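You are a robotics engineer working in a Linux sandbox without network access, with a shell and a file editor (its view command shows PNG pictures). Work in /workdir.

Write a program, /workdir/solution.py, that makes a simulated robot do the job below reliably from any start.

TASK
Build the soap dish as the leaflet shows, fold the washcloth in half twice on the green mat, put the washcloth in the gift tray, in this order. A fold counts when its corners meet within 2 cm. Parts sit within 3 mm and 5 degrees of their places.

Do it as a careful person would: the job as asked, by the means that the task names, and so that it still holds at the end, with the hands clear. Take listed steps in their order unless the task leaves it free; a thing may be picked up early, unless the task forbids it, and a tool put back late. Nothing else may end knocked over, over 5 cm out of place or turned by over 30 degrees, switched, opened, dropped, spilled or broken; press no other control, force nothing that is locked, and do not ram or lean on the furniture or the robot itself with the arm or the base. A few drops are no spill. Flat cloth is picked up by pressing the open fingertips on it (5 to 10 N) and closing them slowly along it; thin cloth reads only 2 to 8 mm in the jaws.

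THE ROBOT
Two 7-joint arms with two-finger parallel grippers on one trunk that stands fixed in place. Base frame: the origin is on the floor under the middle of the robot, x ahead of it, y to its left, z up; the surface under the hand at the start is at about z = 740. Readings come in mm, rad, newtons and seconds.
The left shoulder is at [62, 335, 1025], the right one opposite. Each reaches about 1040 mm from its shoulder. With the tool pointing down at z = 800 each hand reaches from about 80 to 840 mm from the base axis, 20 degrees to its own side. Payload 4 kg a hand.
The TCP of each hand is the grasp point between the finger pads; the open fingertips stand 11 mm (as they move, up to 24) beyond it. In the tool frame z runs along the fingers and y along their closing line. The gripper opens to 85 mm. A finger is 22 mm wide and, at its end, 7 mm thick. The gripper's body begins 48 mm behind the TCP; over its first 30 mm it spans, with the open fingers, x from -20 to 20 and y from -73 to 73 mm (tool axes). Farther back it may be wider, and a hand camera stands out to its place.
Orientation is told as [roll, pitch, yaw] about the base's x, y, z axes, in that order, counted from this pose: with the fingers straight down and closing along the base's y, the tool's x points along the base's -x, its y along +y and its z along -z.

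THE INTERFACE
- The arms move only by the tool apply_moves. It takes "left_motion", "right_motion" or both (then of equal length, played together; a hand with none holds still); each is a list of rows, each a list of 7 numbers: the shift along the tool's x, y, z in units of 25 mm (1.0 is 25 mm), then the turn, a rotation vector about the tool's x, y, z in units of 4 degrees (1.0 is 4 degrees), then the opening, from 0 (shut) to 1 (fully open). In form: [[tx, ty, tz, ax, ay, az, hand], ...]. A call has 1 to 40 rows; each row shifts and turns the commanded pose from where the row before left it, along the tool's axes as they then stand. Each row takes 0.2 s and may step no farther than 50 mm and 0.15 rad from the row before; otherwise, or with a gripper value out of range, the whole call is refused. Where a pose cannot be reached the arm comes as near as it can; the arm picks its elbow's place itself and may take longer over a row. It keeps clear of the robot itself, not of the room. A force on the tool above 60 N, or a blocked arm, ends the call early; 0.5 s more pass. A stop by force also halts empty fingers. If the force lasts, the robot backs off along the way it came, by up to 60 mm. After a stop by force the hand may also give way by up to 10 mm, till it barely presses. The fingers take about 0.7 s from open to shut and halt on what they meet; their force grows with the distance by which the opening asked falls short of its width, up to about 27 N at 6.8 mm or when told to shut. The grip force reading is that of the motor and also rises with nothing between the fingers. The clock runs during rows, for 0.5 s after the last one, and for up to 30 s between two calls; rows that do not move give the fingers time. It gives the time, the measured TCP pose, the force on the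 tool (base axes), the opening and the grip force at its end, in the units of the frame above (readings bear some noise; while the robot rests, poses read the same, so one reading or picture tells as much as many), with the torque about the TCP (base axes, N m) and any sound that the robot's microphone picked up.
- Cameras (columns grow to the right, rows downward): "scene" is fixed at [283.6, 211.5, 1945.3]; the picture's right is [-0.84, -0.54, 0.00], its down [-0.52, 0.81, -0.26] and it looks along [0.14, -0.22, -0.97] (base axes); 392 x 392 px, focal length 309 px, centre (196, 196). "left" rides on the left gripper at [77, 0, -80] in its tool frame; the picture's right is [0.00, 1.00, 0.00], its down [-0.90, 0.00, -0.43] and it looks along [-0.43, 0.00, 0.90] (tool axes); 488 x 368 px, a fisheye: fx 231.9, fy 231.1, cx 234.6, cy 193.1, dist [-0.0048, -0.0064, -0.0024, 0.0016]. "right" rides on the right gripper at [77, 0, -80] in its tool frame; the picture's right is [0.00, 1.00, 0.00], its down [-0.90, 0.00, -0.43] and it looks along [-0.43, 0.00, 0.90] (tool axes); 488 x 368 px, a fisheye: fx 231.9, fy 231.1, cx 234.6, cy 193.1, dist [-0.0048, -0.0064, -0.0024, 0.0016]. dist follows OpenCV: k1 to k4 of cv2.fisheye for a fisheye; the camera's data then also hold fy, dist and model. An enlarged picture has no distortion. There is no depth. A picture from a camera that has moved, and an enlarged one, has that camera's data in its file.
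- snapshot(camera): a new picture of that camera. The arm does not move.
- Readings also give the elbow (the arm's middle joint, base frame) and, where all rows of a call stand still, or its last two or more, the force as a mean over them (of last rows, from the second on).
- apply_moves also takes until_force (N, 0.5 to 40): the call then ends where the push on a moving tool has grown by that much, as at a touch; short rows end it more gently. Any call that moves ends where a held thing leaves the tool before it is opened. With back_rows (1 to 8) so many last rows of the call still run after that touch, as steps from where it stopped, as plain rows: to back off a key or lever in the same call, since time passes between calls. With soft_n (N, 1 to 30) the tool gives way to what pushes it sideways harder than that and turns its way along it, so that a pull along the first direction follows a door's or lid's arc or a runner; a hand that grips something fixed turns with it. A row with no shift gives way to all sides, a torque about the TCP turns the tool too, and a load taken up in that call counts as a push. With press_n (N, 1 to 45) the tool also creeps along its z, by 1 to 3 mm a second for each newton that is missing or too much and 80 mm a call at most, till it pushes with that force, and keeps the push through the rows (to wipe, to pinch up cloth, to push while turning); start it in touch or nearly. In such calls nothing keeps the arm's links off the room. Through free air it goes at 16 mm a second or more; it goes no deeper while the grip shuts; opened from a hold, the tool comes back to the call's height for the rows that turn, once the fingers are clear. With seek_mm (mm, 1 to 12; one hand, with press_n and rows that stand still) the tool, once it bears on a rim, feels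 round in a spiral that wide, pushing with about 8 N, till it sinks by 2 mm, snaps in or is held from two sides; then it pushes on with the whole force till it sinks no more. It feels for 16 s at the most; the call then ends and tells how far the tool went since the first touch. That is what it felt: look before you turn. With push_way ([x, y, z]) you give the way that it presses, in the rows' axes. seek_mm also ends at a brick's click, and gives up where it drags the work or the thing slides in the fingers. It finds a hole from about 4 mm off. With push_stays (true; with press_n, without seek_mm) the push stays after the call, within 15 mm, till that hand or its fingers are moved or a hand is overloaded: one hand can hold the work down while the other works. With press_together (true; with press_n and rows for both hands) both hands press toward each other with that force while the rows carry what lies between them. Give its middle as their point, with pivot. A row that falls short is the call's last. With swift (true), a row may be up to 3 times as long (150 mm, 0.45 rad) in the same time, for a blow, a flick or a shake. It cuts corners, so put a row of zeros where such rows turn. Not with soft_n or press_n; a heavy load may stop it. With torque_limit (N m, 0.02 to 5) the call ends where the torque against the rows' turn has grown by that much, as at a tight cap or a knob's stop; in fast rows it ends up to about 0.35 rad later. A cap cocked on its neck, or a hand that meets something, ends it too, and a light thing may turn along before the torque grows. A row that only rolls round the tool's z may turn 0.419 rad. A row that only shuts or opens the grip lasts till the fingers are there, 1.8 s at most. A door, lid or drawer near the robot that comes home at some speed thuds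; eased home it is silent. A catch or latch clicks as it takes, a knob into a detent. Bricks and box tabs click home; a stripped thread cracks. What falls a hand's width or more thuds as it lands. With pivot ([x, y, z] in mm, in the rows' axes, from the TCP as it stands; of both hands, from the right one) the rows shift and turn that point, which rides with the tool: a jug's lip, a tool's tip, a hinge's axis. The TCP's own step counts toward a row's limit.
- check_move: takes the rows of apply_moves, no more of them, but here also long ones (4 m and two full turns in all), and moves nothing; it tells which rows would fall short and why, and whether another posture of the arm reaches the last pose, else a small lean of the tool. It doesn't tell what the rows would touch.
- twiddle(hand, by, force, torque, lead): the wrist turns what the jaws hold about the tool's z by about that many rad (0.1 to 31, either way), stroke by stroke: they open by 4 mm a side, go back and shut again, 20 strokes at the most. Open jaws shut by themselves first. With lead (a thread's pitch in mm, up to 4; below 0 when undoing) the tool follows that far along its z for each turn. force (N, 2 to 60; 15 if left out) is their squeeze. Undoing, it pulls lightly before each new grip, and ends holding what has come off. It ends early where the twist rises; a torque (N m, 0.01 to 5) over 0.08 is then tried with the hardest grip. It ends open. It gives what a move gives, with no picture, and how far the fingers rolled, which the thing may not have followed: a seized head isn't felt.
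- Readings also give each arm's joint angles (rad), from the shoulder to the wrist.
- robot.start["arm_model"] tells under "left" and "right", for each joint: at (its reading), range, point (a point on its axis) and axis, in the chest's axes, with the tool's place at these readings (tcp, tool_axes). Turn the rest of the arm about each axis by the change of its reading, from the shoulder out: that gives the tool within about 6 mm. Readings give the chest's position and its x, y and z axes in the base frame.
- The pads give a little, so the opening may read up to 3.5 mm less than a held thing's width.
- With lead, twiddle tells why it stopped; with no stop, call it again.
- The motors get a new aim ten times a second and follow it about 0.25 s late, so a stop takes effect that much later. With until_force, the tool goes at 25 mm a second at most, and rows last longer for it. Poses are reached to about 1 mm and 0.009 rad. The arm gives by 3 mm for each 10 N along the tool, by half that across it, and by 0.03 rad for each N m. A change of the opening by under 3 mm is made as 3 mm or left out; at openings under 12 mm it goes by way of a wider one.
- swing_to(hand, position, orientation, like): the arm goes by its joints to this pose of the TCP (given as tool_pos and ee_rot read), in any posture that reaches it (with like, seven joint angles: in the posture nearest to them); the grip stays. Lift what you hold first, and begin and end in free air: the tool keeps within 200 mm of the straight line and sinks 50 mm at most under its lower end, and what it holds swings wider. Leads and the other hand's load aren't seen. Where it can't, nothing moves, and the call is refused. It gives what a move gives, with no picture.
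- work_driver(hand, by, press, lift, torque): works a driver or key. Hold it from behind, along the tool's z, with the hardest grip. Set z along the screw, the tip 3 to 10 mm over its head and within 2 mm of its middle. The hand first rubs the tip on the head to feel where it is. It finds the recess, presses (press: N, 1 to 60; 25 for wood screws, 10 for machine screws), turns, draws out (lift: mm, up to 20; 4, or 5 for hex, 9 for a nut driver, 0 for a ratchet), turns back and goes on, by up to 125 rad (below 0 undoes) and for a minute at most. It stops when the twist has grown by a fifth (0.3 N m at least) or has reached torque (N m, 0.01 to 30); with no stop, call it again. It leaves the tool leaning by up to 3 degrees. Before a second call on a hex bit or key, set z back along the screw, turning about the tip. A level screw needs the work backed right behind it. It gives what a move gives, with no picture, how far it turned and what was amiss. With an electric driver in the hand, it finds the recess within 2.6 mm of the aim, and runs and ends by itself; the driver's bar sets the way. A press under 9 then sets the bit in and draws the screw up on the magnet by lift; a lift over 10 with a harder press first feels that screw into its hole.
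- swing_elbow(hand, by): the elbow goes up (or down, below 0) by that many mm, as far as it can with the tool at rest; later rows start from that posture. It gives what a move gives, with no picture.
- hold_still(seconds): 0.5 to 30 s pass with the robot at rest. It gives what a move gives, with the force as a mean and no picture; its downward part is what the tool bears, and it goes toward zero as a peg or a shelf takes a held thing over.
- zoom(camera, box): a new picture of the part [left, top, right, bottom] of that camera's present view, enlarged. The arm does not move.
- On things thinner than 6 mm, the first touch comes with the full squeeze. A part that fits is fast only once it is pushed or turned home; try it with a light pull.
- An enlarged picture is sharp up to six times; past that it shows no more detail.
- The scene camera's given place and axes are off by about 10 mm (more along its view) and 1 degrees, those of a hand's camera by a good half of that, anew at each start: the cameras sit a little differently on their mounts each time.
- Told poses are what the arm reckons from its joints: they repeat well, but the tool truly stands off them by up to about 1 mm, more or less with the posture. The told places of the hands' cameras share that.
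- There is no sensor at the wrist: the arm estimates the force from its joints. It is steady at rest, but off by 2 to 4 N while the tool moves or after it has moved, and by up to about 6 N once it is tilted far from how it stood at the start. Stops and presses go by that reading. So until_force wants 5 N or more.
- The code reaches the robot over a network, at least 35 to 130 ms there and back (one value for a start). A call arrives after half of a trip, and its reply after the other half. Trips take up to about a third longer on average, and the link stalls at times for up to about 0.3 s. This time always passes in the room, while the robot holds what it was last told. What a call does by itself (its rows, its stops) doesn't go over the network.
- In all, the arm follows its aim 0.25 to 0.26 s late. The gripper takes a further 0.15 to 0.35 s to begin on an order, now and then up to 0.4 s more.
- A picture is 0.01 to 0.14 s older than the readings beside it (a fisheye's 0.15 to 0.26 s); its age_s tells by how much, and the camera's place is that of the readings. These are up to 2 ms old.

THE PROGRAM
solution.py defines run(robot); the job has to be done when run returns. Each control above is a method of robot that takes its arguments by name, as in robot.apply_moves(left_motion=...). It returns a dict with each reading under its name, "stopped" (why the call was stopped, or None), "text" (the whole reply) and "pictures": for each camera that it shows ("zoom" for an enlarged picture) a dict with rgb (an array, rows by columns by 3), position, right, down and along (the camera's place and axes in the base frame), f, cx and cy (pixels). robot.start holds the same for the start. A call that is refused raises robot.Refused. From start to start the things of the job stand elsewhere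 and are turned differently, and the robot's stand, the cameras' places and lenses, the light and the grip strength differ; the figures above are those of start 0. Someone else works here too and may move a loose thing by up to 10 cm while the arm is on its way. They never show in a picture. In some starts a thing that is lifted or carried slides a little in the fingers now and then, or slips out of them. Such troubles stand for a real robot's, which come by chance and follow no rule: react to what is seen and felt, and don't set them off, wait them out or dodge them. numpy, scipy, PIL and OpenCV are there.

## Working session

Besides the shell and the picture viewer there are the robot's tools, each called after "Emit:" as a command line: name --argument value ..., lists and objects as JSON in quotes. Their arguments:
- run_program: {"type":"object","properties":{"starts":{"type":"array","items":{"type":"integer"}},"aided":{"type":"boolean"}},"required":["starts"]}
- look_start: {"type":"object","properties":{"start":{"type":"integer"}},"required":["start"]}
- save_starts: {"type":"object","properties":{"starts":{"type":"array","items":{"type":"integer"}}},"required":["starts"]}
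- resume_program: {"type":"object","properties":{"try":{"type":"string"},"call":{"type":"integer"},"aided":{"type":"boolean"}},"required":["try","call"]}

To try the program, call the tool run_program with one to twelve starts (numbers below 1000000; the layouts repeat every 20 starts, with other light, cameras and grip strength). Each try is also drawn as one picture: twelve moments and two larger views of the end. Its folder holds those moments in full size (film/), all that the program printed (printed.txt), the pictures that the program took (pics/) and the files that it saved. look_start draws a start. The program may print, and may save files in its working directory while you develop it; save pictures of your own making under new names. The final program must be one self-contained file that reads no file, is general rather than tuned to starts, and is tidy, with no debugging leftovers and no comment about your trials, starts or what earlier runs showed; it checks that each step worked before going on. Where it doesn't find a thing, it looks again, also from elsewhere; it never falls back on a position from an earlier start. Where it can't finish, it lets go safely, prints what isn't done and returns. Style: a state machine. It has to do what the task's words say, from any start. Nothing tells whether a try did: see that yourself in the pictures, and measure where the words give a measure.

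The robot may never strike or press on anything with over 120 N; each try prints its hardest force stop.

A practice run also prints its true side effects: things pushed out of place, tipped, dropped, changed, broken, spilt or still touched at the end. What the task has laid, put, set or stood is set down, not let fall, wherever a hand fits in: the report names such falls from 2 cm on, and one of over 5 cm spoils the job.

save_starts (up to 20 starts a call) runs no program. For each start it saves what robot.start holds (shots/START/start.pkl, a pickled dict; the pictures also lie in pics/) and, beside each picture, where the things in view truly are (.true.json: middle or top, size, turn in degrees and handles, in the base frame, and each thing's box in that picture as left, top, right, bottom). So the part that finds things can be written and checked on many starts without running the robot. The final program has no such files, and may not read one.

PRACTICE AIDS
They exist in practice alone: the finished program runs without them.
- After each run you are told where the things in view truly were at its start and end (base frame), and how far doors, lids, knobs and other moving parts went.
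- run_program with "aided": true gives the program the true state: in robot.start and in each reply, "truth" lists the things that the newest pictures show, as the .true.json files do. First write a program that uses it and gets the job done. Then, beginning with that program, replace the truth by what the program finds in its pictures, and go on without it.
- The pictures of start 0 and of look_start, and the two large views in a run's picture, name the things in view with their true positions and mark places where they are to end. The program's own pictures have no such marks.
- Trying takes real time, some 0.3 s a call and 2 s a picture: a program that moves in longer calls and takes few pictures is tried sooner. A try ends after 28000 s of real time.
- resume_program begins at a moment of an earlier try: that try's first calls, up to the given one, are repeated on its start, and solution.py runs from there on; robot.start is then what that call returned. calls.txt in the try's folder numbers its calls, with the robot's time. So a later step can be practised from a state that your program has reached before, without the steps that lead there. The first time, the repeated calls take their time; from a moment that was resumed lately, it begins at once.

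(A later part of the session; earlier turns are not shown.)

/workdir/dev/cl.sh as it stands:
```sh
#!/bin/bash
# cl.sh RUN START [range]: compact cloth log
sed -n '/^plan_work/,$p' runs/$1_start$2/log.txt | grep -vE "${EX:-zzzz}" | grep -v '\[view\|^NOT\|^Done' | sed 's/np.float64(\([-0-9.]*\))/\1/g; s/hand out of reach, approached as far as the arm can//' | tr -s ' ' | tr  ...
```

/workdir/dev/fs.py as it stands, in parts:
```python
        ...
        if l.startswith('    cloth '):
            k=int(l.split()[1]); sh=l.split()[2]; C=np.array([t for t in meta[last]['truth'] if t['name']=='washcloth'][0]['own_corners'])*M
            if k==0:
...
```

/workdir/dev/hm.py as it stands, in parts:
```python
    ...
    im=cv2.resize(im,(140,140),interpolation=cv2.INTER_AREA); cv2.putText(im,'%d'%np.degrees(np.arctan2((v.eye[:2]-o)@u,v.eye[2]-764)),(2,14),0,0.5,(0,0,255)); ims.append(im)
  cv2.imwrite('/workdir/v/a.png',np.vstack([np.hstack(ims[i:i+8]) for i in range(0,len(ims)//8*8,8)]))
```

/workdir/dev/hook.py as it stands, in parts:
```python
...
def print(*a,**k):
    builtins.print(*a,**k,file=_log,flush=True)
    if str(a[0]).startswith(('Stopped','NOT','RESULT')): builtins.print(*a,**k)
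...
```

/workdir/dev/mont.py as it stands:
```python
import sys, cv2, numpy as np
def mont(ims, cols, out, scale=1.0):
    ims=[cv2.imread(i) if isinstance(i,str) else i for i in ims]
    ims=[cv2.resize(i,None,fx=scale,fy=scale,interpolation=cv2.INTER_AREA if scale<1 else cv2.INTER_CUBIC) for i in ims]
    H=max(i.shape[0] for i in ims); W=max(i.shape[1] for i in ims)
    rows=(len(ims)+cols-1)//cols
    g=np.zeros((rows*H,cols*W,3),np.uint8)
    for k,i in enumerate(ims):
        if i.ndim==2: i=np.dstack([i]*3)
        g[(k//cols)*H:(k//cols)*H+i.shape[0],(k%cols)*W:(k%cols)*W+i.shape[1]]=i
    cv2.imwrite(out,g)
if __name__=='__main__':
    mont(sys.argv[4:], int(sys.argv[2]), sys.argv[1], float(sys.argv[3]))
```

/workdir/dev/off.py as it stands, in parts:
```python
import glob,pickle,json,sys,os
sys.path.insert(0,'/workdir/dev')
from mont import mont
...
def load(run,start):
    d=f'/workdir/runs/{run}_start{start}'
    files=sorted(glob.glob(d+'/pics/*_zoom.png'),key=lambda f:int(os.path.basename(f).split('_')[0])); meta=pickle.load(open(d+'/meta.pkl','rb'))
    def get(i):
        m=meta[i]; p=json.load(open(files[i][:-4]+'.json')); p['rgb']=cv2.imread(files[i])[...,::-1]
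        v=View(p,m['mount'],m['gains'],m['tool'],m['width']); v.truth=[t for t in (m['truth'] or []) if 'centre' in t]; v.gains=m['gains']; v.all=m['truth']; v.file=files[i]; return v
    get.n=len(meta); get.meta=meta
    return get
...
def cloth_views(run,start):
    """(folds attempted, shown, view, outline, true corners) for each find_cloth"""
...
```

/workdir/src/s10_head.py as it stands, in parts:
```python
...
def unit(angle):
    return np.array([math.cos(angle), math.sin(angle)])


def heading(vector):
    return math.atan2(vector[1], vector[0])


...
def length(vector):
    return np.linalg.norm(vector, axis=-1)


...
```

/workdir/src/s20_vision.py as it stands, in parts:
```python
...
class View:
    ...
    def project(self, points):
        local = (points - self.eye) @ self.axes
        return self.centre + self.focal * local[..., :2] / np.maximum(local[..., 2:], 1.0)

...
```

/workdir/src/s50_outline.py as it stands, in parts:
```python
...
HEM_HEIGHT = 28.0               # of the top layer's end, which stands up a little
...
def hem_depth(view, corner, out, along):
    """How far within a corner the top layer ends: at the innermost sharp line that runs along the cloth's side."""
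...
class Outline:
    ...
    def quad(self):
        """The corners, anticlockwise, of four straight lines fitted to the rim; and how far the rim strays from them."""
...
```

```bash
cd /workdir; tail -32 runs/062_start104/log.txt | cut -c1-200; python3 - <<'EOF'
import sys; sys.path.insert(0,'/workdir/dev')
from off import *
g=load('062',104); print(g.n)
ims=[]
for i in range(g.n-10,g.n):
    v=g(i); im=cv2.resize(v.rgb[...,::-1].clip(0,255).astype(np.uint8),(300,300)); cv2.putText(im,str(i),(5,20),0,.7,(0,255,255)); ims.append(im)
cv2.imwrite('/workdir/v/a.png',np.vstack([np.hstack(ims[:5]),np.hstack(ims[5:])]))
EOF
```

```text
  !! strained {'right': array([-42.23, 559.3 , -76.1 ,  -0.07,  -0.82,   3.06])}
      [view 157]
  !! right hand out of reach, approached as far as the arm can: row 1 (row 1: the arm would meet the other arm; short by 40.0 mm and 0.0 rad)
  !! strained {'right': array([-42.23, 359.2 , -76.5 ,  -0.07,  -0.82,   3.06])}
      [view 158]
  !! right hand out of reach, approached as far as the arm can: row 1 (row 1: the arm would meet the other arm; short by 40.0 mm and 0.0 rad)
  !! strained {'right': array([-42.23, 729.2 , -76.4 ,  -0.07,  -0.82,   3.06])}
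      [view 159]
  !! right hand out of reach, approached as far as the arm can: row 1 (row 1: the arm would meet the other arm; short by 40.0 mm and 0.0 rad)
  !! strained {'right': array([117.77, 559.2 , -76.4 ,  -0.07,  -0.82,   3.06])}
      [view 160]
  !! right hand out of reach, approached as far as the arm can: row 1 (row 1: the arm would meet the other arm; short by 40.0 mm and 0.0 rad)
  !! strained {'right': array([117.77, 359.2 , -76.4 ,  -0.07,  -0.82,   3.06])}
      [view 161]
  !! right hand out of reach, approached as far as the arm can: row 1 (row 1: the arm would meet the other arm; short by 40.0 mm and 0.0 rad)
  !! strained {'right': array([117.77, 729.2 , -76.4 ,  -0.07,  -0.82,   3.06])}
      [view 162]
  !! right hand out of reach, approached as far as the arm can: row 1 (row 1: the arm would meet the other arm; short by 40.0 mm and 0.0 rad)
  !! strained {'right': array([-182.23,  559.2 ,  -76.4 ,   -0.07,   -0.82,    3.06])}
      [view 163]
  !! right hand out of reach, approached as far as the arm can: row 1 (row 1: the arm would meet the other arm; short by 40.0 mm and 0.0 rad)
  !! strained {'right': array([-182.23,  359.2 ,  -76.4 ,   -0.07,   -0.82,    3.06])}
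      [view 164]
  !! right hand out of reach, approached as far as the arm can: row 1 (row 1: the arm would meet the other arm; short by 40.0 mm and 0.0 rad)
  !! strained {'right': array([-182.23,  729.2 ,  -76.4 ,   -0.07,   -0.82,    3.06])}
      [view 165]
Stopped: the tray was not found
leave 929.1
  !! left hand out of reach, approached as far as the arm can: row 7 (row 7: the arm would meet the other arm; short by 19.0 mm and 0.017 rad)
  !! stopped in row 8 (left hand): the arm was blocked (hand on the other arm); the commanded pose is now the measured one
  !! stopped in row 6 (right hand): the arm was blocked (hand on the other arm); the commanded pose is now the measured one
RESULT ['dish'] {'survey': 6, 'pick_part': 8, 'set_slat': 9, 'plan_work': 5, 'find_clot': 19, 'open_out': 7, 'fold': 10, 'check_cor': 2, 'shake_out': 2} 934  |[-6 10 -7] [  3  12 -11] |spread 30/21 |[
166
```

View /workdir/v/a.png

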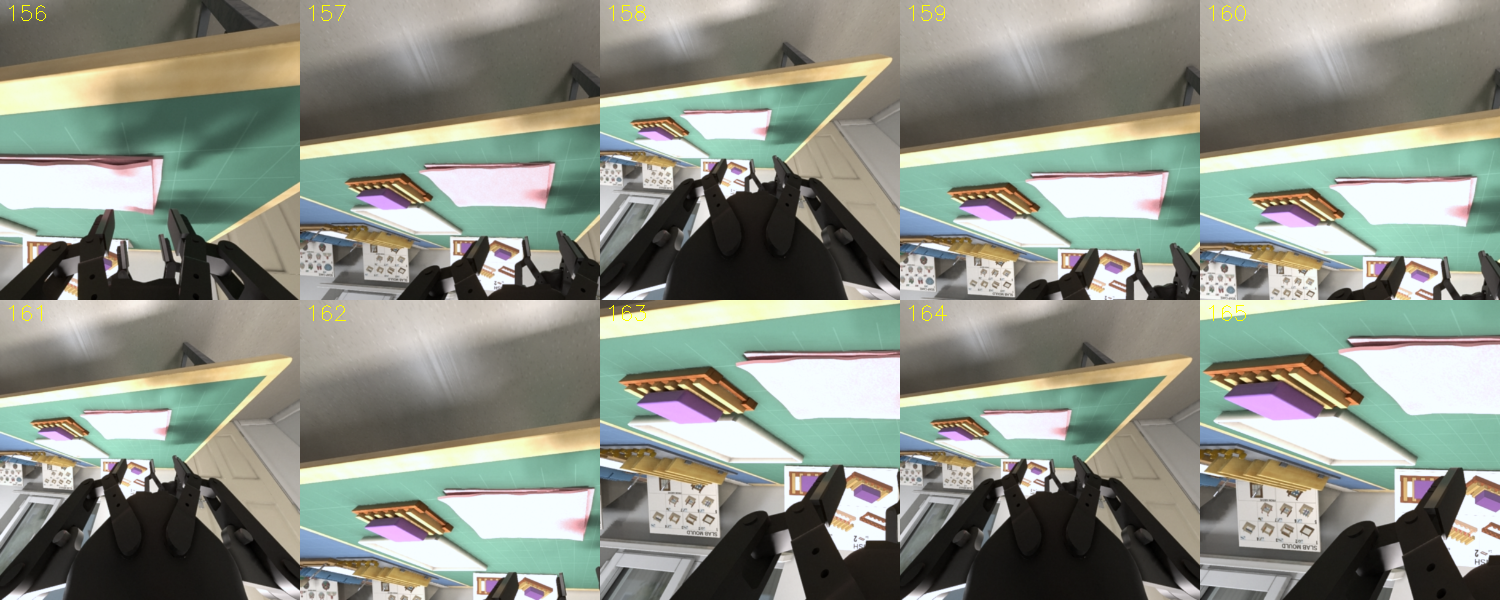

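```bash
cd /workdir; grep -n "^fold 89" -A16 runs/062_start104/log.txt | cut -c1-220; tail -22 runs/062_start104/calls.txt | head -3; grep -n "" runs/062_start104/calls.txt | sed -n '478,492p' | cut -c1-200; python3 - <<'EOF'
import sys; sys.path.insert(0,'/workdir/dev')
from off import *
g=load('062',104)
for i in range(152,158): print(i,g.meta[i]['hand'],g.meta[i]['tool'],g.meta[i]['t'])
EOF
```

```text
495 917.4 s apply_moves
496 918.9 s apply_moves
497 920.2 s apply_moves
478:478 885.8 s apply_moves
479:479 889.9 s apply_moves
480:480 891.3 s apply_moves
481:481 895.1 s apply_moves
482:482 895.2 s zoom
483:483 897.7 s apply_moves
484:484 897.8 s zoom
485:485 900.1 s apply_moves
486:486 900.3 s zoom
487:487 901.8 s apply_moves
488:488 901.9 s zoom
489:489 908.9 s apply_moves
490:490 909.0 s zoom
491:491 909.1 s zoom
492:492 911.5 s apply_moves
152 left [493.   449.5  990.3    0.     0.2    3.14] 897.7
153 left [439.9  239.3  992.2    0.     0.2    3.14] 900.1
154 left [493.   198.7  990.7    0.     0.2    3.14] 901.8
155 left [585.   306.4  820.1    0.2   -0.15   3.07] 908.9
156 right [480.3  313.   816.9   -0.07  -0.62   6.2 ] 908.9
157 right [458.2  279.3  910.2   -0.07  -0.62   6.2 ] 920.2
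```

```bash
cd /workdir; for s in 113 122 125 120; do echo == $s; EX='agrees|TRUE|^    frame|seated|soap|edge 4|edge 3|corner$|lifted|pinched|down|open \[' bash dev/cl.sh 062 $s | cut -c1-330; done
```

```text
== 113
plan_work 288.3| work [508. 33.74]
F 288.3| cloth 0 None [557. 249.] area 0.395 [165. 166. 146. 191.] 29.8|open_out 290.8| edge 0.67 0 -1.31 [ 13. -258.]
F 301.5| cloth 0 None [542. 56.] area 0.544 [194. 211. 136. 257.] 22.5|open_out 304.9| edge 0.90 0 -0.01 [-14. -24.]| touch [(0.5 2.4) (-0.3 1.5)]| pinch [(0.9 7.2 6.4) (0.3 6.8 6.1)]| hanging [4.5 4.5]| laid [4.5 4.5]
F 339.0| cloth 0 0 [501. 27.] area 1.012 [264. 268. 268. 267.] 4.1|fold 342.8| lies [-6. -6.] -0.02| touch [(0.9 -1.4) (0.8 2.9)]| pinch [(-0.5 7.3 4.8) (-0.1 7.2 6.1)]
F 366.5| cloth 1 1 [431. 16.] area 0.511 [132. 276. 130. 270.] 4.0|fold 370.4| lies [-7. -5.] 0.07| touch [(2.7 -0.2) (2.8 1.3)]| pinch [(-0.9 6.7 7.7) (-0.7 6.7 8.0)]
F 395.6| cloth 2 2 [425. -54.] area 0.251 [132. 139. 131. 128.] 4.4|check_corners 401.8| gap 25.4 top 25.4|shake_out 405.4| touch [(1.3 3.0)]| pinch [(0.0 5.6 4.5)]
F 435.1| cloth 0 None [523. 75.] area 0.578 [150. 177. 205. 380.] 48.6|open_out 437.6| edge 0.56 3 0.74 [ -81. -111.]
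F 446.5| cloth 0 None [484. 8.] area 0.571 [154. 170. 202. 375.] 48.1|open_out 448.9| edge 0.71 3 0.06 [-7. -5.]| touch [(0.0 1.6) (-0.3 4.2)]| pinch [(0.3 7.2 6.4) (1.0 7.3 4.5)]| hanging [6.1 3.8]| laid [4.5 3.8]
F 481.2| cloth 0 0 [516. 35.] area 1.015 [268. 266. 266. 267.] 2.3|fold 485.2| lies [7. 2.] -0.02| touch [(0.7 -2.3) (0.8 1.9)]| pinch [(0.3 9.5 3.8) (0.0 7.5 4.8)]
F 508.8| cloth 1 1 [444. 24.] area 0.510 [131. 275. 130. 271.] 4.4|fold 512.6| lies [6. 3.] 0.04| touch [(2.8 -2.0) (3.1 0.8)]| pinch [(-1.2 8.4 12.8) (0.2 6.8 7.7)]
F 538.8| cloth 2 2 [440. -47.] area 0.258 [132. 137. 136. 132.] 3.7|check_corners 545.9| gap 32.4 top 32.4|shake_out 549.5| touch [(1.0 2.0)]| pinch [(-0.1 6.4 6.4)]
F 582.8| cloth 0 None [531. 50.] area 0.576 [163. 248. 132. 334.] 39.7|open_out 585.0| edge 0.93 0 0.13 [-9. -8.]| touch [(2.1 1.0) (1.7 1.1)]| pinch [(1.9 7.1 6.7) (1.7 7.7 7.7)]| hanging [6.1 4.5]| laid [6.1 4.5]
F 619.3| cloth 0 None [554. 39.] area 0.570 [180. 210. 142. 334.] 40.7|open_out 623.1| edge 1.00 0 -0.0 [-35. -6.]| touch [(3.0 2.1) (1.5 2.3)]| pinch [(2.8 7.1 10.9) (2.0 6.4 7.0)]| hanging [6.7 6.1]| laid [6.7 6.1]
F 657.9| cloth 0 None [554. 33.] area 0.567 [176. 198. 153. 337.] 38.9|open_out 661.7| edge 0.82 0 0.01 [-34. 1.]| touch [(3.1 1.8) (1.9 1.2)]| pinch [(3.0 8.3 7.0) (1.8 7.1 6.1)]| hanging [6.7 4.8]| laid [6.7 4.8]
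F 691.2| cloth 0 None [557. 32.] area 0.548 [160. 199. 161. 317.] 32.2|open_out 695.0| edge 0.91 0 0.0 [-41. 4.]| touch [(2.8 2.9) (1.8 0.9)]| pinch [(3.8 7.3 7.0) (2.4 7.0 6.4)]| hanging [4.8 4.8]| laid [4.8 4.8]
F 729.5| cloth 0 None [555. 37.] area 0.534 [156. 188. 167. 314.] 30.8|open_out 733.3|shake_out 733.3| touch [(-7.1 0.3)]| pinch [(-7.7 6.3 0.0)]
F 752.2| cloth 0 None [547. 40.] area 0.530 [157. 188. 163. 313.] 30.5|open_out 756.6| edge 0.81 0 -0.0 [-31. -1.]| touch [(2.9 1.8) (1.8 2.0)]| pinch [(2.7 8.2 8.3) (1.9 6.5 7.0)]| hanging [8.0 6.4]| laid [7.7 6.4]
F 785.3| cloth 0 None [554. 31.] area 0.534 [159. 180. 171. 310.] 32.3|open_out 789.1| edge 0.57 0 -0.02 [-37. 9.]| touch [(3.2 1.6) (2.4 0.6)]| !! stopped in row 4 (right hand): the held thing left the tool; the commanded pose is now the measured one| pinch [(4.1 1.9 20.8) (3.6 1.6 17.6)]| hanging [6.1 6.1]| laid [6.1 6.1]
F 818.7| cloth 0 None [544. 40.] area 0.522 [159. 184. 165. 295.] 28.4|open_out 822.5| edge 0.65 0 0.03 [-28. 6.]| touch [(5.4 1.6) (2.2 0.3)]| pinch [(3.1 7.2 6.4) (1.9 6.7 6.7)]| hanging [3.8 6.1]| laid [3.8 6.1]
F 857.4| cloth 0 None [537. 40.] area 0.536 [171. 161. 174. 321.] 33.6|open_out 861.9| edge 0.32 0 0.07 [-16. 3.]| touch [(2.9 2.0) (2.3 2.5)]| pinch [(2.8 7.5 7.0) (2.3 7.1 6.4)]| hanging [6.1 5.8]| laid [6.1 5.8]
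F 896.5| cloth 0 None [550. 39.] area 0.523 [165. 165. 175. 308.] 33.8|open_out 901.1|shake_out 901.1| touch [(-9.2 4.4)]| pinch [(-8.8 6.2 3.8)]| !! stopped in row 4 (left hand): the held thing left the tool; the commanded pose is now the measured one
F 923.0| cloth 0 None [542. 36.] area 0.523 [166. 168. 174. 311.] 31.4|open_out 926.3| edge 0.59 3 0.6 [-93. -49.]| touch [(2.3 -0.8) (-0.2 3.4)]| pinch [(2.1 7.0 6.7) (0.6 7.2 4.8)]| hanging [3.8 4.5]| laid [3.8 4.5]
F 961.3| cloth 0 0 [517. 32.] area 1.013 [265. 269. 266. 267.] 3.3|fold 965.1| lies [ 9. -1.] -0.0| touch [(0.6 -1.4) (0.7 0.5)]| pinch [(-0.4 7.4 5.1) (-0.1 7.1 4.8)]
F 988.6| cloth 1 1 [445. 22.] area 0.507 [130. 278. 129. 270.] 4.6|fold 992.4| lies [7. 1.] 0.07| touch [(2.6 0.1) (2.7 0.2)]| pinch [(-0.9 7.6 11.5) (-0.9 7.1 12.8)]
F 1018.5| cloth 2 2 [440. -49.] area 0.255 [131. 138. 133. 131.] 4.8|check_corners 1025.6| gap 25.6 top 25.6|shake_out 1029.2| touch [(1.4 1.2)]| pinch [(0.6 6.1 7.0)]
F 1064.8| cloth 0 None [502. 45.] area 0.438 [127. 293. 89. 295.] 31.0|open_out 1067.1| edge 0.68 0 -0.47 [ 53. -78.]| touch [(5.7 3.0) (1.6 0.9)]| pinch [(5.0 6.7 3.8) (2.6 7.2 8.0)]| hanging [3.5 6.7]| laid [3.5 6.7]
F 1096.9| cloth 0 None [561. -29.] area 0.431 [204. 251. 193. 115.] 23.6|open_out 1100.7| edge 0.71 0 -1.52 [19. 12.]
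F 1110.6| cloth 0 None [550. 43.] area 0.410 [180. 275. 90. 211.] 34.9|open_out 1114.2| edge 0.85 0 -0.42 [-18. -7.]| touch [(0.4 2.0) (0.0 0.1)]| pinch [(0.3 7.5 6.7) (0.4 6.9 6.4)]| hanging [6.1 4.5]| laid [6.1 4.5]
F 1147.2| cloth 0 0 [503. 36.] area 1.013 [268. 267. 267. 265.] 2.3|fold 1151.0| lies [-5. 2.] 0.02| touch [(1.0 -1.4) (1.0 0.7)]| pinch [(-0.4 5.9 4.8) (-0.1 8.5 6.4)]
F 1174.5| cloth 1 1 [431. 27.] area 0.511 [132. 276. 130. 271.] 3.2|fold 1178.3| lies [-7. 6.] 0.08| touch [(2.7 -1.0) (2.8 2.4)]| pinch [(-1.3 6.1 13.1) (0.0 6.0 8.3)]
F 1204.8| cloth 2 2 [423. -45.] area 0.255 [137. 134. 131. 132.] 3.0|check_corners 1212.4| gap 13.6 top 13.6|check_tray 1215.9| in tray 198.0|pack 1218.5| turn 0.05| !! right : row 8 (row 8: joint 6 7 at its end (1 is at the shoulder); short by 23.0 mm and 0.07 rad)| !! strained {'left': array([-0.5 0.  -0.1 0.  0.  0. ]) 'right
F 1247.8| cloth 2 2 [424. -45.] area 0.253 [130. 137. 134. 131.] 3.0|check_corners 1251.5| gap 13.4 top 13.4|check_tray 1255.1| in tray 198.0|pack 1257.6| turn 0.05| touch [(1.0 3.0)]| pinch [(-2.1 5.9 11.2)]| hang [11.2]| tray now []
F 1286.4| cloth 2 None [ 607. -280.] area 0.134 [113. 117. 115. 114.] 30.3|check_tray 1289.0| in tray -20.0|inspect_dish 1290.6|leave 1293.5|
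== 122
plan_work 231.0| work [530.35 5. ]
F 231.0| cloth 0 None [637. 129.] area 0.409 [175. 168. 152. 183.] 27.5|open_out 233.8| edge 0.61 0 -1.01 [ -55. -170.]
F 244.1| cloth 0 None [562. 27.] area 0.562 [190. 210. 145. 265.] 25.4|open_out 246.9| edge 0.92 0 0.03 [-14. -21.]| touch [(-0.3 0.1) (-0.2 2.1)]| pinch [(-0.1 7.5 4.0) (0.5 6.6 5.9)]| hanging [4.0 5.6]| laid [4.0 5.6]
F 280.8| cloth 0 0 [525. 1.] area 1.007 [265. 267. 266. 267.] 5.0|fold 284.7| lies [-6. -4.] -0.02| touch [(0.8 1.0) (-0.1 0.6)]| pinch [(-0.2 7.9 4.3) (-0.8 6.7 4.3)]
F 308.4| cloth 1 1 [455. -10.] area 0.509 [131. 275. 130. 272.] 2.9|fold 312.3| lies [-5. -2.] 0.07| touch [(2.8 -0.9) (2.1 0.7)]| pinch [(-0.5 7.1 8.9) (-1.1 6.5 10.9)]
F 338.4| cloth 2 2 [444. -79.] area 0.255 [133. 139. 132. 130.] 3.4|check_corners 344.8| gap 13.2 top 13.2|check_tray 347.0| in tray 284.0|pack 350.0| turn -0.03| touch [(0.5 1.6)]| pinch [(-2.1 7.0 9.2)]| hang [8.9]| tray now [array([ 1. -1.])]
F 380.7| cloth 2 2 [ 663. -393.] area 0.264 [131. 147. 132. 135.] 5.7|check_corners 383.5| gap 22.5 top 16.4|shake_out 385.5| touch [(0.8 3.6)]| pinch [(-0.6 6.6 4.0)]
F 414.6| cloth 0 None [546. -52.] area 0.409 [170. 177. 155. 202.] 21.4|open_out 417.8|shake_out 417.8| touch [(-5.5 1.9)]| pinch [(-6.7 5.5 1.7)]
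F 436.5| cloth 0 None [540. -54.] area 0.412 [159. 177. 154. 221.] 25.7|open_out 439.3|shake_out 439.3| touch [(-3.0 3.9)]| pinch [(-2.7 6.2 6.3)]
F 474.1| cloth 0 None [527. 7.] area 0.539 [117. 261. 161. 303.] 37.8|open_out 478.2| edge 0.66 3 0.66 [-42. -61.]| touch [(0.5 0.4) (-0.5 2.5)]| pinch [(1.1 7.6 6.9) (-0.1 7.1 5.3)]| hanging [4.0 2.6]| laid [4.0 2.6]
F 511.6| cloth 0 0 [541. 2.] area 1.014 [266. 267. 267. 268.] 1.7|fold 515.4| lies [10. -3.] 0.01| touch [(0.7 1.9) (0.2 0.5)]| pinch [(-0.1 6.8 5.6) (-0.5 6.9 4.3)]
F 538.9| cloth 1 1 [468. -4.] area 0.505 [130. 274. 129. 271.] 5.6|fold 542.7| lies [7. 4.] 0.06| touch [(2.9 0.0) (2.2 0.4)]| pinch [(-0.5 6.5 11.9) (-1.2 7.1 7.6)]
F 569.0| cloth 2 2 [458. -75.] area 0.262 [135. 139. 136. 131.] 6.1|check_corners 575.5| gap 12.5 top 11.8|check_tray 577.8| in tray 291.0|pack 580.7| turn -0.01| touch [(0.7 2.1)]| pinch [(-2.2 7.9 9.2)]| hang [9.2]| tray now [array([ 1. -1.])]
F 611.3| cloth 2 2 [ 663. -395.] area 0.262 [132. 141. 137. 133.] 6.7|check_corners 614.1| gap 14.0 top 14.0|check_tray 616.2| in tray -21.0|inspect_dish 618.4|leave 621.5|RESULT ['dish' 'folds' 'tray'] {'pick_part': 7 'set_slat': 6 'find_clot': 13 'open_out': 5 'fold': 4 'check_cor': 4 'check_tra': 3|
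== 125
plan_work 214.3| work [530.74 151.08]
F 214.3| cloth 0 None [517. 310.] area 0.432 [182. 176. 154. 184.] 31.4|open_out 217.2| edge 0.67 0 -1.27 [ 74. -206.]
F 227.5| cloth 0 None [545. 179.] area 0.568 [205. 212. 142. 256.] 24.3|open_out 230.7| edge 0.95 0 -0.27 [ 11. -47.]| touch [(1.0 -0.2) (-0.2 4.3)]| pinch [(0.9 7.8 5.9) (0.5 6.9 5.9)]| hanging [4.3 4.3]| laid [4.3 4.3]
F 265.0| cloth 0 0 [523. 148.] area 1.020 [268. 268. 266. 269.] 3.0|fold 268.8| lies [-8. -4.] -0.01| touch [(1.1 1.1) (1.4 1.7)]| pinch [(0.3 6.3 4.7) (0.4 7.8 5.9)]
F 292.2| cloth 1 1 [451. 137.] area 0.513 [133. 277. 130. 270.] 3.8|fold 296.0| lies [-9. -1.] 0.08| touch [(2.7 1.4) (3.1 0.5)]| pinch [(-0.3 7.0 8.6) (0.8 6.7 9.0)]
F 322.2| cloth 2 2 [442. 66.] area 0.254 [129. 141. 133. 131.] 4.7|check_corners 329.2| gap 14.4 top 14.4|check_tray 332.1| in tray 231.0|pack 335.0| turn -0.17| touch [(0.8 0.9)]| pinch [(-3.1 5.7 13.7)]| hang [11.3]| tray now [array([0. 1.])]
F 367.5| cloth 2 2 [ 677. -221.] area 0.257 [130. 142. 132. 134.] 4.8|check_corners 372.3| gap 19.4 top 19.4|shake_out 374.2| touch [(1.5 2.9)]| pinch [(0.4 5.6 3.9)]
F 402.9| cloth 0 None [547. 132.] area 0.388 [134. 243. 125. 190.] 21.6|open_out 406.4| edge 0.81 3 0.07 [-33. 11.]| touch [(5.8 3.7) (1.1 1.8)]| pinch [(5.8 7.0 8.6) (1.7 7.0 6.6)]| hanging [7.4 2.0]| laid [7.0 1.6]
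F 438.1| cloth 0 None [504. 159.] area 0.464 [194. 256. 200. 96.] 40.0|open_out 441.9| edge 0.85 0 1.14 [118. 66.]
F 451.2| cloth 0 None [555. 154.] area 0.477 [207. 251. 203. 93.] 36.7|open_out 454.2| edge 0.56 0 0.52 [28. 33.]| touch [(2.8 0.4) (-0.1 3.0)]| pinch [(2.8 6.8 6.2) (0.4 7.1 5.9)]| hanging [3.9 4.3]| laid [3.9 4.3]
F 489.1| cloth 0 None [528. 137.] area 0.996 [271. 266. 260. 261.] 5.5|open_out 492.9| edge 0.83 3 -0.03 [-3. 14.]| touch [(0.3 2.0) (0.0 1.7)]| pinch [(1.1 7.2 5.9) (0.5 7.1 6.6)]| hanging [5.9 2.7]| laid [4.3 2.7]
F 525.4| cloth 0 0 [547. 154.] area 1.010 [266. 268. 265. 266.] 3.1|fold 529.1| lies [16. 3.] -0.0| touch [(1.2 2.2) (2.3 1.4)]| pinch [(0.4 7.6 7.0) (1.9 7.6 4.3)]
F 552.7| cloth 1 1 [475. 142.] area 0.510 [130. 279. 129. 273.] 6.6|fold 556.5| lies [15. 4.] 0.03| touch [(3.2 1.2) (3.9 -0.5)]| pinch [(-0.5 6.3 10.1) (1.3 6.7 10.1)]
F 581.9| cloth 2 2 [471. 69.] area 0.258 [129. 141. 133. 135.] 5.1|check_corners 588.6| gap 14.4 top 14.4|check_tray 591.5| in tray 222.0|pack 594.4| turn -0.18| touch [(0.9 -0.9)]| pinch [(-2.7 6.9 11.3)]| hang [10.9]| tray now [array([0. 2.])]
F 627.0| cloth 2 2 [ 678. -222.] area 0.265 [129. 143. 138. 134.] 6.2|check_corners 631.8| gap 16.9 top 15.2|check_tray 633.9| in tray -19.0|inspect_dish 636.0|leave 639.0|RESULT ['dish' 'folds' 'tray'] {'pick_part': 8 'set_slat': 6 'find_clot': 14 'open_out': 6 'fold': 4 'check_cor': 4 'check_tra': 3|
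== 120
plan_work 229.8| work [529.74 36.77]
F 229.8| cloth 0 None [557. 268.] area 0.426 [174. 180. 133. 213.] 27.9|open_out 232.3| edge 0.91 0 -1.26 [ 32. -275.]
F 242.7| cloth 0 None [552. 65.] area 0.562 [195. 211. 140. 266.] 20.8|open_out 245.8| edge 0.88 0 -0.2 [ -1. -44.]| touch [(0.0 2.6) (-0.1 2.9)]| pinch [(0.8 7.2 6.0) (0.6 7.1 6.8)]| hanging [6.0 4.1]| laid [6.0 4.1]
F 279.2| cloth 0 0 [517. 32.] area 1.012 [268. 268. 265. 266.] 4.1|fold 282.9| lies [-13. -5.] -0.01| touch [(1.1 1.7) (0.5 1.8)]| pinch [(-0.1 7.5 6.0) (-0.4 6.3 6.0)]
F 305.4| cloth 1 1 [446. 23.] area 0.509 [131. 274. 131. 270.] 3.6|fold 309.2| lies [-13. -1.] 0.06| touch [(3.0 1.6) (2.1 2.0)]| pinch [(-0.1 7.3 11.2) (0.2 7.3 10.0)]
F 334.8| cloth 2 2 [439. -48.] area 0.255 [131. 139. 133. 130.] 3.9|check_corners 340.9| gap 14.7 top 14.7|check_tray 344.4| in tray 206.0|pack 347.2| turn 0.03| touch [(0.8 3.8)]| pinch [(-2.0 7.0 8.8)]| hang [8.8]| tray now []
F 375.9| cloth 2 2 [ 646. -275.] area 0.264 [131. 143. 135. 135.] 5.6|check_corners 378.5| gap 23.8 top 23.8|shake_out 380.4| touch [(0.7 5.8)]| pinch [(0.7 5.7 4.1)]
F 411.9| cloth 0 None [552. -15.] area 0.414 [168. 180. 166. 173.] 19.1|open_out 414.9| edge 0.24 3 0.38 [-66. 37.]| touch [(5.5 2.2) (1.7 3.7)]| pinch [(6.1 6.8 7.7) (2.4 6.8 7.1)]| hanging [4.1 6.0]| laid [3.6 6.0]
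F 447.2| cloth 0 None [499. 59.] area 0.614 [ 49. 319. 264. 286.] 37.8|open_out 450.9| edge 0.84 0 -0.58 [ 95. -81.]| touch [(0.1 1.6) (-0.2 2.8)]| pinch [(0.0 7.4 5.6) (0.7 7.0 6.5)]| hanging [5.6 6.0]| laid [5.6 6.0]
F 483.7| cloth 0 0 [520. 36.] area 1.012 [266. 268. 266. 267.] 6.7|fold 487.5| lies [-10. -1.] 0.01| touch [(1.1 0.9) (0.7 1.9)]| pinch [(0.1 7.2 4.4) (-0.2 7.1 4.8)]
F 510.3| cloth 1 1 [446. 29.] area 0.509 [131. 279. 130. 267.] 8.2|fold 514.2| lies [-13. 5.] 0.11| touch [(2.7 1.3) (2.6 1.3)]| pinch [(-0.7 6.2 12.4) (0.4 6.2 8.8)]
F 539.6| cloth 2 2 [438. -41.] area 0.254 [133. 141. 130. 130.] 5.0|check_corners 545.7| gap 17.9 top 8.7|check_tray 549.2| in tray 215.0|pack 552.0| turn 0.04| touch [(0.7 2.0)]| pinch [(-1.6 7.8 9.5)]| hang [9.2]| tray now [array([-1. -0.])]
F 580.7| cloth 2 2 [ 645. -276.] area 0.258 [134. 140. 130. 133.] 4.5|check_corners 583.2| gap 15.3 top 10.4|check_tray 585.1| in tray -19.0|inspect_dish 587.2|leave 590.1|
```

```bash
cd /workdir; for d in runs/0{45,46,47,48,49,50,51,62}_start*; do s=${d##*start}; [ -f $d/log.txt ] && echo "$((s%20)) $(grep -m1 '^    work' $d/log.txt | tr -s ' ')"; done | sort -n | awk '!a[$1]++'; for r in 044 045 046 047 048 049 050 051; do python3 dev/fs.py $r 2>/dev/null | awk -v r=$r '/^[0-9]+:/{s=$1+0; p=(s%20==4)} p{print r,$0}'; done
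```

```text
0  work [521.6 30. ]
1  work [483. 34.3]
2  work [519.35 5. ]
3  work [520.84 59.5 ]
4  work [570.17 171.44]
5  work [517.72 119.89]
6  work [520.11 19.63]
7  work [483. 119.6]
8  work [483. 30.]
9  work [483. 30.]
10  work [618.26 5. ]
11  work [483. 30.]
12  work [521.42 30. ]
13  work [483. 30.]
14  work [483. 30.]
15  work [483. 30.]
16  work [570.58 81.2 ]
17  work [571.04 53.34]
18  work [483. 30.]
19  work [569.83 54.41]
045 44: o o
045    o03 F1 R 1,-9 L -6,-10 sl -273,-262 | w7.1/8.4 a 1,-9 41 3,2,7 b 5,-16 T26 sl 1,5 S17
047 64: o o
047    o03 F1 R 0,-13 L -4,-13 sl -274,-261 | w7.3/7.3 a -2,-13 41 -3,-4,11 b -6,-22 T36 sl 2,7 S28 X[140 136 133 138] 9.3
047         P w6.8 a -141,-21 41 -11,11,3 b -24,7 T166 S143 X[135 159 129 189] 19.8
049 84: o o
049    o03 F1 R 4,8 L 15,12 sl 10,-8 | w6.4/6.9 a 5,9 41 -5,12,26 b 11,13 T27 sl 5,-1 S26 X[132 147 133 139] 5.1
049         P w7.6 a -12,72 41 -14,77,14 b 4,12 T84 sl -21,-135 S90 X[136 167 132 143] 15.1
049         P w8.4 a -17,84 41 -8,89,16 b -1,10 T96 sl -28,-139 S99 X[135 171 131 149] 15.8
049         P w8.4 a -15,94 41 1,96,15 b -2,11 T106 sl -28,-144 S107 X[136 175 128 152] 15.5
050 104: o o
050    o03 F1 R -8,13 L 7,17 sl 18,-11 | w8.0/7.0 a -9,13 41 -3,-3,29 b 2,13 T27 sl 1,6 S17 SH o SH o o
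051 104: o o
051    o03 F1 R -6,13 L 9,14 sl 20,-13 | w7.7/6.7 a -11,12 41 -3,-5,23 b 1,9 T23 sl -15,52 S19 g15.2/12.4
051         P w9.6 a -6,17 41 5,5,27 b 1,6 T24 S18 X[ 72  58  52 130] 25.0 SH o o o
```

```bash
cd /workdir; cat dev/fs.py; python3 - <<'EOF'
import sys; sys.path.insert(0,'/workdir/dev')
from off import *
import re
ims=[]
for st in (113,125,122,120):
    g=load('062',st); L=open(f'/workdir/runs/062_start{st}/log.txt').read().split('\n')
    for i,l in enumerate(L):
        if l.startswith('    gap'):
            n=int(L[i-1].split()[1][:-1]); v=g(n); im=cv2.resize(v.rgb[...,::-1].clip(0,255).astype(np.uint8),(300,300))
            t=[t for t in v.all if t['name']=='washcloth'][0]
            for c in t['own_corners']: cv2.circle(im,tuple((v.project(np.array(c,float))*300/v.rgb.shape[0]).astype(int).tolist()),2,(0,255,255),-1)
            cv2.putText(im,f'{st} {n}'+l[3:],(2,14),0,.5,(0,255,255)); ims.append(im)
ims+= [np.zeros_like(ims[0])]*(-len(ims)%6)
cv2.imwrite('/workdir/v/a.png',np.vstack([np.hstack(ims[i:i+6]) for i in range(0,len(ims),6)]))
EOF
```

```text
"""fs.py RUN : per start fold statistics from truth; +x toward robot, +y right"""
import sys,glob,pickle,re,numpy as np
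M=np.array([-1,-1,1]); f=lambda v:','.join(str(int(round(x))) for x in v)
for run in sys.argv[1:]:
 for d in sorted(glob.glob(f'/workdir/runs/{run}_start*'),key=lambda d:int(d.split('start')[-1])):
    meta=pickle.load(open(d+'/meta.pkl','rb')); var=''; out=d.split('start')[-1]+':'; pk=-1; w=''
    for l in open(d+'/log.txt'):
        if '[view' in l: last=int(l.split()[1][:-1])
        if 'variant' in l: var=l.split()[1]
        if l.startswith('pack '): var='P'
        if l.startswith('fold '): var=''
        if l.startswith('    gap'): out+=' g'+l.split()[1]+'/'+l.split()[3]
        if l.startswith('shake_out'): out+=' SH'
        if l.startswith('open_out'): out+=' o'
        if l.startswith('    down') or l.startswith('    hang '): w=l.split('[')[1].strip(']\n').replace(', ','/')
        if l.startswith('    cloth '):
            k=int(l.split()[1]); sh=l.split()[2]; C=np.array([t for t in meta[last]['truth'] if t['name']=='washcloth'][0]['own_corners'])*M
            if k==0:
                if sh=='0': idx=[np.argmax(C[:,:2]@x) for x in ([1,1],[-1,1],[-1,-1],[1,-1])]; C0=C[idx]
                continue
            C=C[idx]; sp=np.linalg.norm(C[:,None,:2]-C[None,:,:2],axis=-1).max()
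            if k==1: out+=f'\n   o{idx[0]}{idx[1]} F1 R {f((C[1]-C[0])[:2])} L {f((C[2]-C[3])[:2])} sl {f((C-C0)[[0,3],0])}'; B=C
            else: out+=(f' | ' if var=='' else '\n        P ')+f'w{w} a {f((C[1]-C[0])[:2])} 41 {f(C[3]-C[0])} b {f((C[2]-C[3])[:2])} T{np.linalg.norm((C[1]+C[2]-C[0]-C[3])[:2]):.0f}'+(f' sl {f((C[0]-B[0])[:2])}' if var!='P' else '')+f' S{sp:.0f}'
            if sh=='None': out+=' X'+l[l.rindex('['):].strip().replace('. ',' ').replace('.]',']')
    print(out.replace(':\n  ',':'))
```

View /workdir/v/a.png

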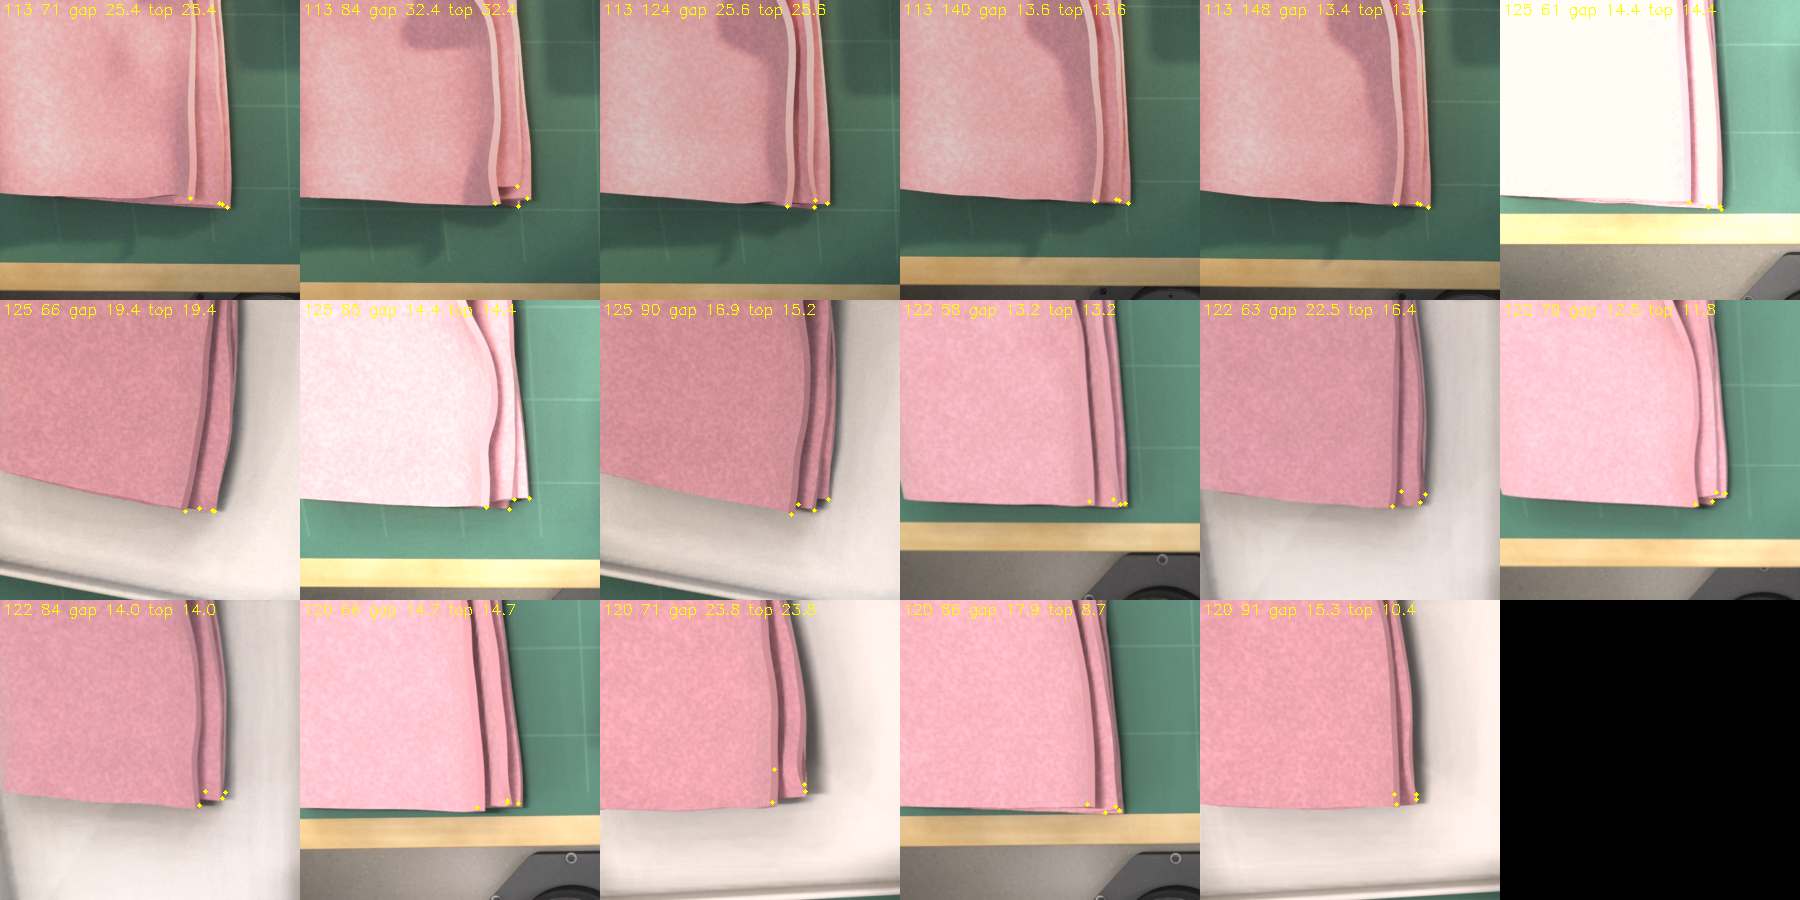

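```bash
cd /workdir; cat > dev/hem.py <<'EOF'
import warnings; warnings.simplefilter('ignore')
import sys; sys.path.insert(0,'/workdir/dev')
from off import *
from multiprocessing import Pool
def one(d):
    run,st=os.path.basename(d).split('_start'); out=[]
    g=load(run,st); L=open(d+'/log.txt').read().split('\n'); cv=cloth_views(run,st); k=-1
    for i,l in enumerate(L):
        if l.startswith('    cloth '): k+=1
        if l.startswith('    gap'):
            n=int(L[i-1].split()[1][:-1]); v=g(n); v0,o,C=cv(k)
            corners,_=o.quad(); corner,hem_end,_,fold_end=np.roll(corners,-np.argmin(length(corners-C[:,:2].mean(0))),axis=0)
            outw,along=unit(heading(corner-fold_end)),unit(heading(corner-hem_end))
            floor=745 if C[:,2].min()>746.5 and corner[1]<-200 else 740
            pt=np.r_[corner,floor+HEM_HEIGHT]; C=C[np.argsort(C[:,2])]
            S=length(C[:,None,:2]-C[None,:,:2]).max()
            out.append(dict(run=run,st=st,n=n,file=v.file,pt=pt,out=outw,along=along,C=C,S=S,corners=np.array([corner,hem_end,_,fold_end]),v=v))
    return out
if __name__=='__main__':
    D=[d for r in sys.argv[1:] for d in sorted(glob.glob(f'/workdir/runs/{r}_start*')) if os.path.exists(d+'/log.txt')]
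    R=sum(Pool(8).map(one,D),[]); pickle.dump(R,open('/tmp/hem.pkl','wb')); print(len(R))
EOF
python3 dev/hem.py 051 062
cat > dev/hem2.py <<'EOF'
import warnings; warnings.simplefilter('ignore')
import sys; sys.path.insert(0,'/workdir/dev')
from off import *
R=pickle.load(open('/tmp/hem.pkl','rb'))
for r in R:
    view,corner,out,along=r['v'],r['pt'],r['out'],r['along']
    depths, runs, slants = np.arange(-4, 48, 0.25), np.arange(-10, 11), np.linspace(-0.4, 0.4, 17)
    sh=[]
    for slant in slants:
        points = corner[:2] - (depths + slant * runs[:, None])[..., None] * out + (runs[:, None, None] - 19) * along
        colours = view.colours(view.project(np.dstack([points, np.full(points.shape[:2], corner[2])])))
        sh.append(ndimage.gaussian_filter1d(np.log(colours[..., 1] + 5).mean(0), 2, order=1))
    sh=np.array(sh); best=abs(sh).max(0); k=abs(sh).argmax(0)
    lines = np.flatnonzero((best == ndimage.maximum_filter1d(best, 9)) & (best > 0.005))
    top=(corner[:2]-r['C'][3,:2])@out
    print(r['run'],r['st'],r['n'],'S%.0f top%.0f'%(r['S'],top),'est %.0f |'%hem_depth(view,corner,out,along),' '.join('%.1f(%+.0f)'%(depths[i],1000*sh[k[i],i]) for i in lines[::-1][:6]))
EOF
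python3 dev/hem2.py; bash dev/cm.sh 2>/dev/null; cat dev/cm.sh
```

```text
54
051 104 62 S19 top15 est 13 | 11.2(+115) 9.2(-98) 2.8(+53) -0.2(-74)
051 110 58 S13 top11 est 9 | 8.5(+69) 6.0(-48) 0.8(+32) -2.2(-44)
051 110 63 S18 top10 est 8 | 7.0(+46) 4.0(-36) -0.5(+55) -2.8(+22)
051 112 58 S13 top12 est 15 | 13.2(-19) 9.5(+66) 6.5(-28) -3.2(+13)
051 112 63 S12 top12 est 9 | 8.0(+47) 5.0(-25) -3.0(+45)
051 113 71 S17 top15 est 17 | 29.5(+6) 27.2(+7) 25.5(+7) 14.5(-25) 10.2(+72) 7.0(-26)
051 114 58 S20 top20 est 18 | 29.5(+5) 16.0(+108) 12.8(-49) -1.5(+51) -3.2(+62)
051 115 63 S17 top16 est 17 | 24.0(+5) 15.8(-15) 12.2(+41) 9.2(-22) 0.8(+17) -2.8(-21)
051 115 66 S18 top16 est 17 | 15.5(-9) 11.5(+41) 8.5(-23) -0.2(+22) -3.2(-19)
051 115 71 S15 top14 est 12 | 10.0(+32) 6.8(-22) -2.0(+28)
051 116 58 S168 top139 est 10 | 9.8(+30) 6.2(+63) 3.5(-41) -3.2(+36)
051 117 58 S19 top19 est 16 | 14.2(+89) 11.2(-56) 0.0(+23) -3.0(+53)
051 117 63 S21 top21 est 20 | 18.0(+33) 16.8(+28) 14.8(+67) 11.8(-60) -2.5(+47)
051 117 79 S15 top14 est 14 | 12.0(+99) 7.2(-34) -0.8(+52) -3.0(-38)
051 117 84 S10 top13 est 15 | 13.2(+16) 9.2(+71) 4.5(-28) -1.5(+65) -3.2(+32)
051 119 58 S14 top15 est 13 | 12.0(+87) 8.8(-42) 1.5(+60) -1.0(-44) -3.0(+24)
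051 119 63 S17 top10 est 12 | 13.8(+7) 10.0(+29) 7.0(+62) 3.8(-38) -2.2(+72)
051 81 61 S14 top12 est 15 | 13.2(+24) 9.2(+118) 6.2(-73) -2.5(+75)
051 81 64 S15 top13 est 11 | 9.5(+146) 7.0(-91) -2.2(+73)
051 81 69 S11 top14 est 16 | 14.2(+36) 10.8(+92) 7.0(-55) -2.0(+103)
051 87 63 S21 top18 est 19 | 29.0(+6) 27.0(+6) 23.5(+6) 16.8(-24) 12.8(+78) 9.5(-34)
051 87 75 S20 top13 est 7 | 11.2(+7) 6.5(+32) 4.2(-28) 0.2(+17) -2.5(-18)
062 104 68 S21 top18 est 19 | 19.2(+189) 16.2(-96) 2.8(+106) 1.0(-98) -3.5(+16)
062 104 137 S35 top33 est 34 | 30.2(+89) 28.2(-104) 9.0(+52) 6.0(-56) -3.0(+29)
062 112 66 S12 top12 est 15 | 27.8(+5) 25.2(+6) 14.2(-13) 10.5(+86) 8.0(-35) 0.5(+13)
062 112 71 S13 top9 est 8 | 7.2(+45) 3.8(-21) -2.0(+43)
062 113 71 S15 top15 est 25 | 29.2(+5) 26.8(+7) 24.8(+8) 21.2(+7) 15.2(-40) 11.2(+82)
062 113 84 S13 top11 est 32 | 32.8(+6) 27.5(+15) 22.8(+5) 15.5(-45) 10.8(+70) 6.2(-17)
062 113 124 S17 top16 est 26 | 26.2(+12) 15.5(-45) 11.5(+112) 8.8(-49) 3.8(-35) 0.8(+53)
062 113 140 S12 top11 est 13 | 27.5(+5) 25.2(+7) 22.0(+7) 18.5(+6) 11.2(-42) 7.5(+83)
062 113 148 S12 top11 est 13 | 33.0(+5) 27.8(+5) 25.8(+6) 22.0(+6) 19.5(+6) 11.2(-42)
062 117 58 S12 top14 est 12 | 11.2(+80) 8.2(-44) -0.8(+57) -3.2(-43)
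062 117 63 S13 top15 est 15 | 17.2(+6) 13.8(+25) 10.5(+59) 7.2(-44) -2.2(+62)
062 118 58 S16 top16 est 16 | 14.2(+158) 11.5(-104) 1.5(+82) -0.8(-49)
062 118 63 S15 top16 est 17 | 16.8(+33) 13.5(+69) 10.8(-49) 0.2(+40) -3.0(+30)
062 120 66 S17 top18 est 14 | 13.0(+145) 10.0(-94) -0.5(+106) -3.2(-36)
062 120 71 S25 top19 est 24 | 21.0(+22) 16.8(+92) 14.0(-78) 2.8(+42) 0.8(+36) -3.2(-15)
062 120 86 S12 top11 est 9 | 7.2(+114) 4.0(-49) -3.5(+33)
062 120 91 S16 top9 est 11 | 9.5(+26) 6.0(+78) 2.2(-55) -2.5(+94)
062 121 61 S14 top13 est 10 | 9.5(+91) 6.5(-39) -1.8(+29)
062 121 66 S13 top13 est 11 | 9.8(+56) 7.0(-29) -2.0(+55)
062 122 58 S15 top15 est 13 | 29.0(+5) 12.5(+106) 9.8(-63) -1.8(+52) -3.5(-26)
062 122 63 S17 top15 est 17 | 15.2(+26) 13.8(+22) 11.8(+53) 8.8(-39) -2.2(+55)
062 122 79 S13 top12 est 12 | 11.5(+73) 8.5(-39) -1.0(+40) -3.2(-32)
062 122 84 S16 top12 est 14 | 14.0(+25) 10.5(+54) 7.0(-35) -3.0(+37)
062 123 58 S12 top13 est 12 | 11.2(+141) 8.2(-87) -0.8(+72)
062 123 63 S11 top13 est 15 | 13.2(+37) 10.0(+98) 6.8(-73) -2.5(+91)
062 125 61 S13 top15 est 14 | 13.0(+96) 10.5(-57) -1.8(+49) -3.0(+51)
062 125 66 S12 top16 est 19 | 22.5(+5) 17.2(+33) 15.8(+27) 13.8(+71) 10.2(-41) -1.8(+92)
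062 125 85 S17 top14 est 14 | 24.2(+5) 13.8(+116) 10.0(-39) 0.2(+60) -2.2(-50)
062 125 90 S20 top13 est 15 | 23.2(+5) 14.8(+26) 11.0(+84) 6.8(-38) 0.0(+52) -3.2(-26)
062 130 61 S14 top14 est 12 | 11.8(+95) 9.0(-55) 2.0(+41) -1.2(-53)
062 130 66 S13 top11 est 10 | 8.2(+60) 5.2(-51) -0.5(+54) -3.5(+43)
062 87 63 S13 top12 est 14 | 25.2(+5) 22.8(+6) 19.8(+5) 13.0(-21) 9.0(+56) 5.0(-25)
#!/bin/bash
# cm.sh RUN scale N [first] : rows = starts, columns = c<first>.. 
R=$1; S=$2; N=$3; F=""
for d in $(ls -d runs/${R}_start* | sort -V); do for i in $(seq ${4:-0} $((${4:-0}+N-1))); do [ -f $d/c$i.png ] && F="$F $d/c$i.png" || F="$F dev/blank.png"; done; done
python3 dev/mont.py v/a.png ${COLS:-$N} $S $F
```

```bash
cd /workdir; python3 - <<'EOF'
import cv2,numpy as np
ims=[cv2.resize(cv2.imread(f'/workdir/runs/062_start113/c{i}.png'),(280,280)) for i in range(9,27)]
cv2.imwrite('/workdir/v/a.png',np.vstack([np.hstack(ims[i:i+6]) for i in range(0,18,6)]))
EOF
```

```text
(no output)
```

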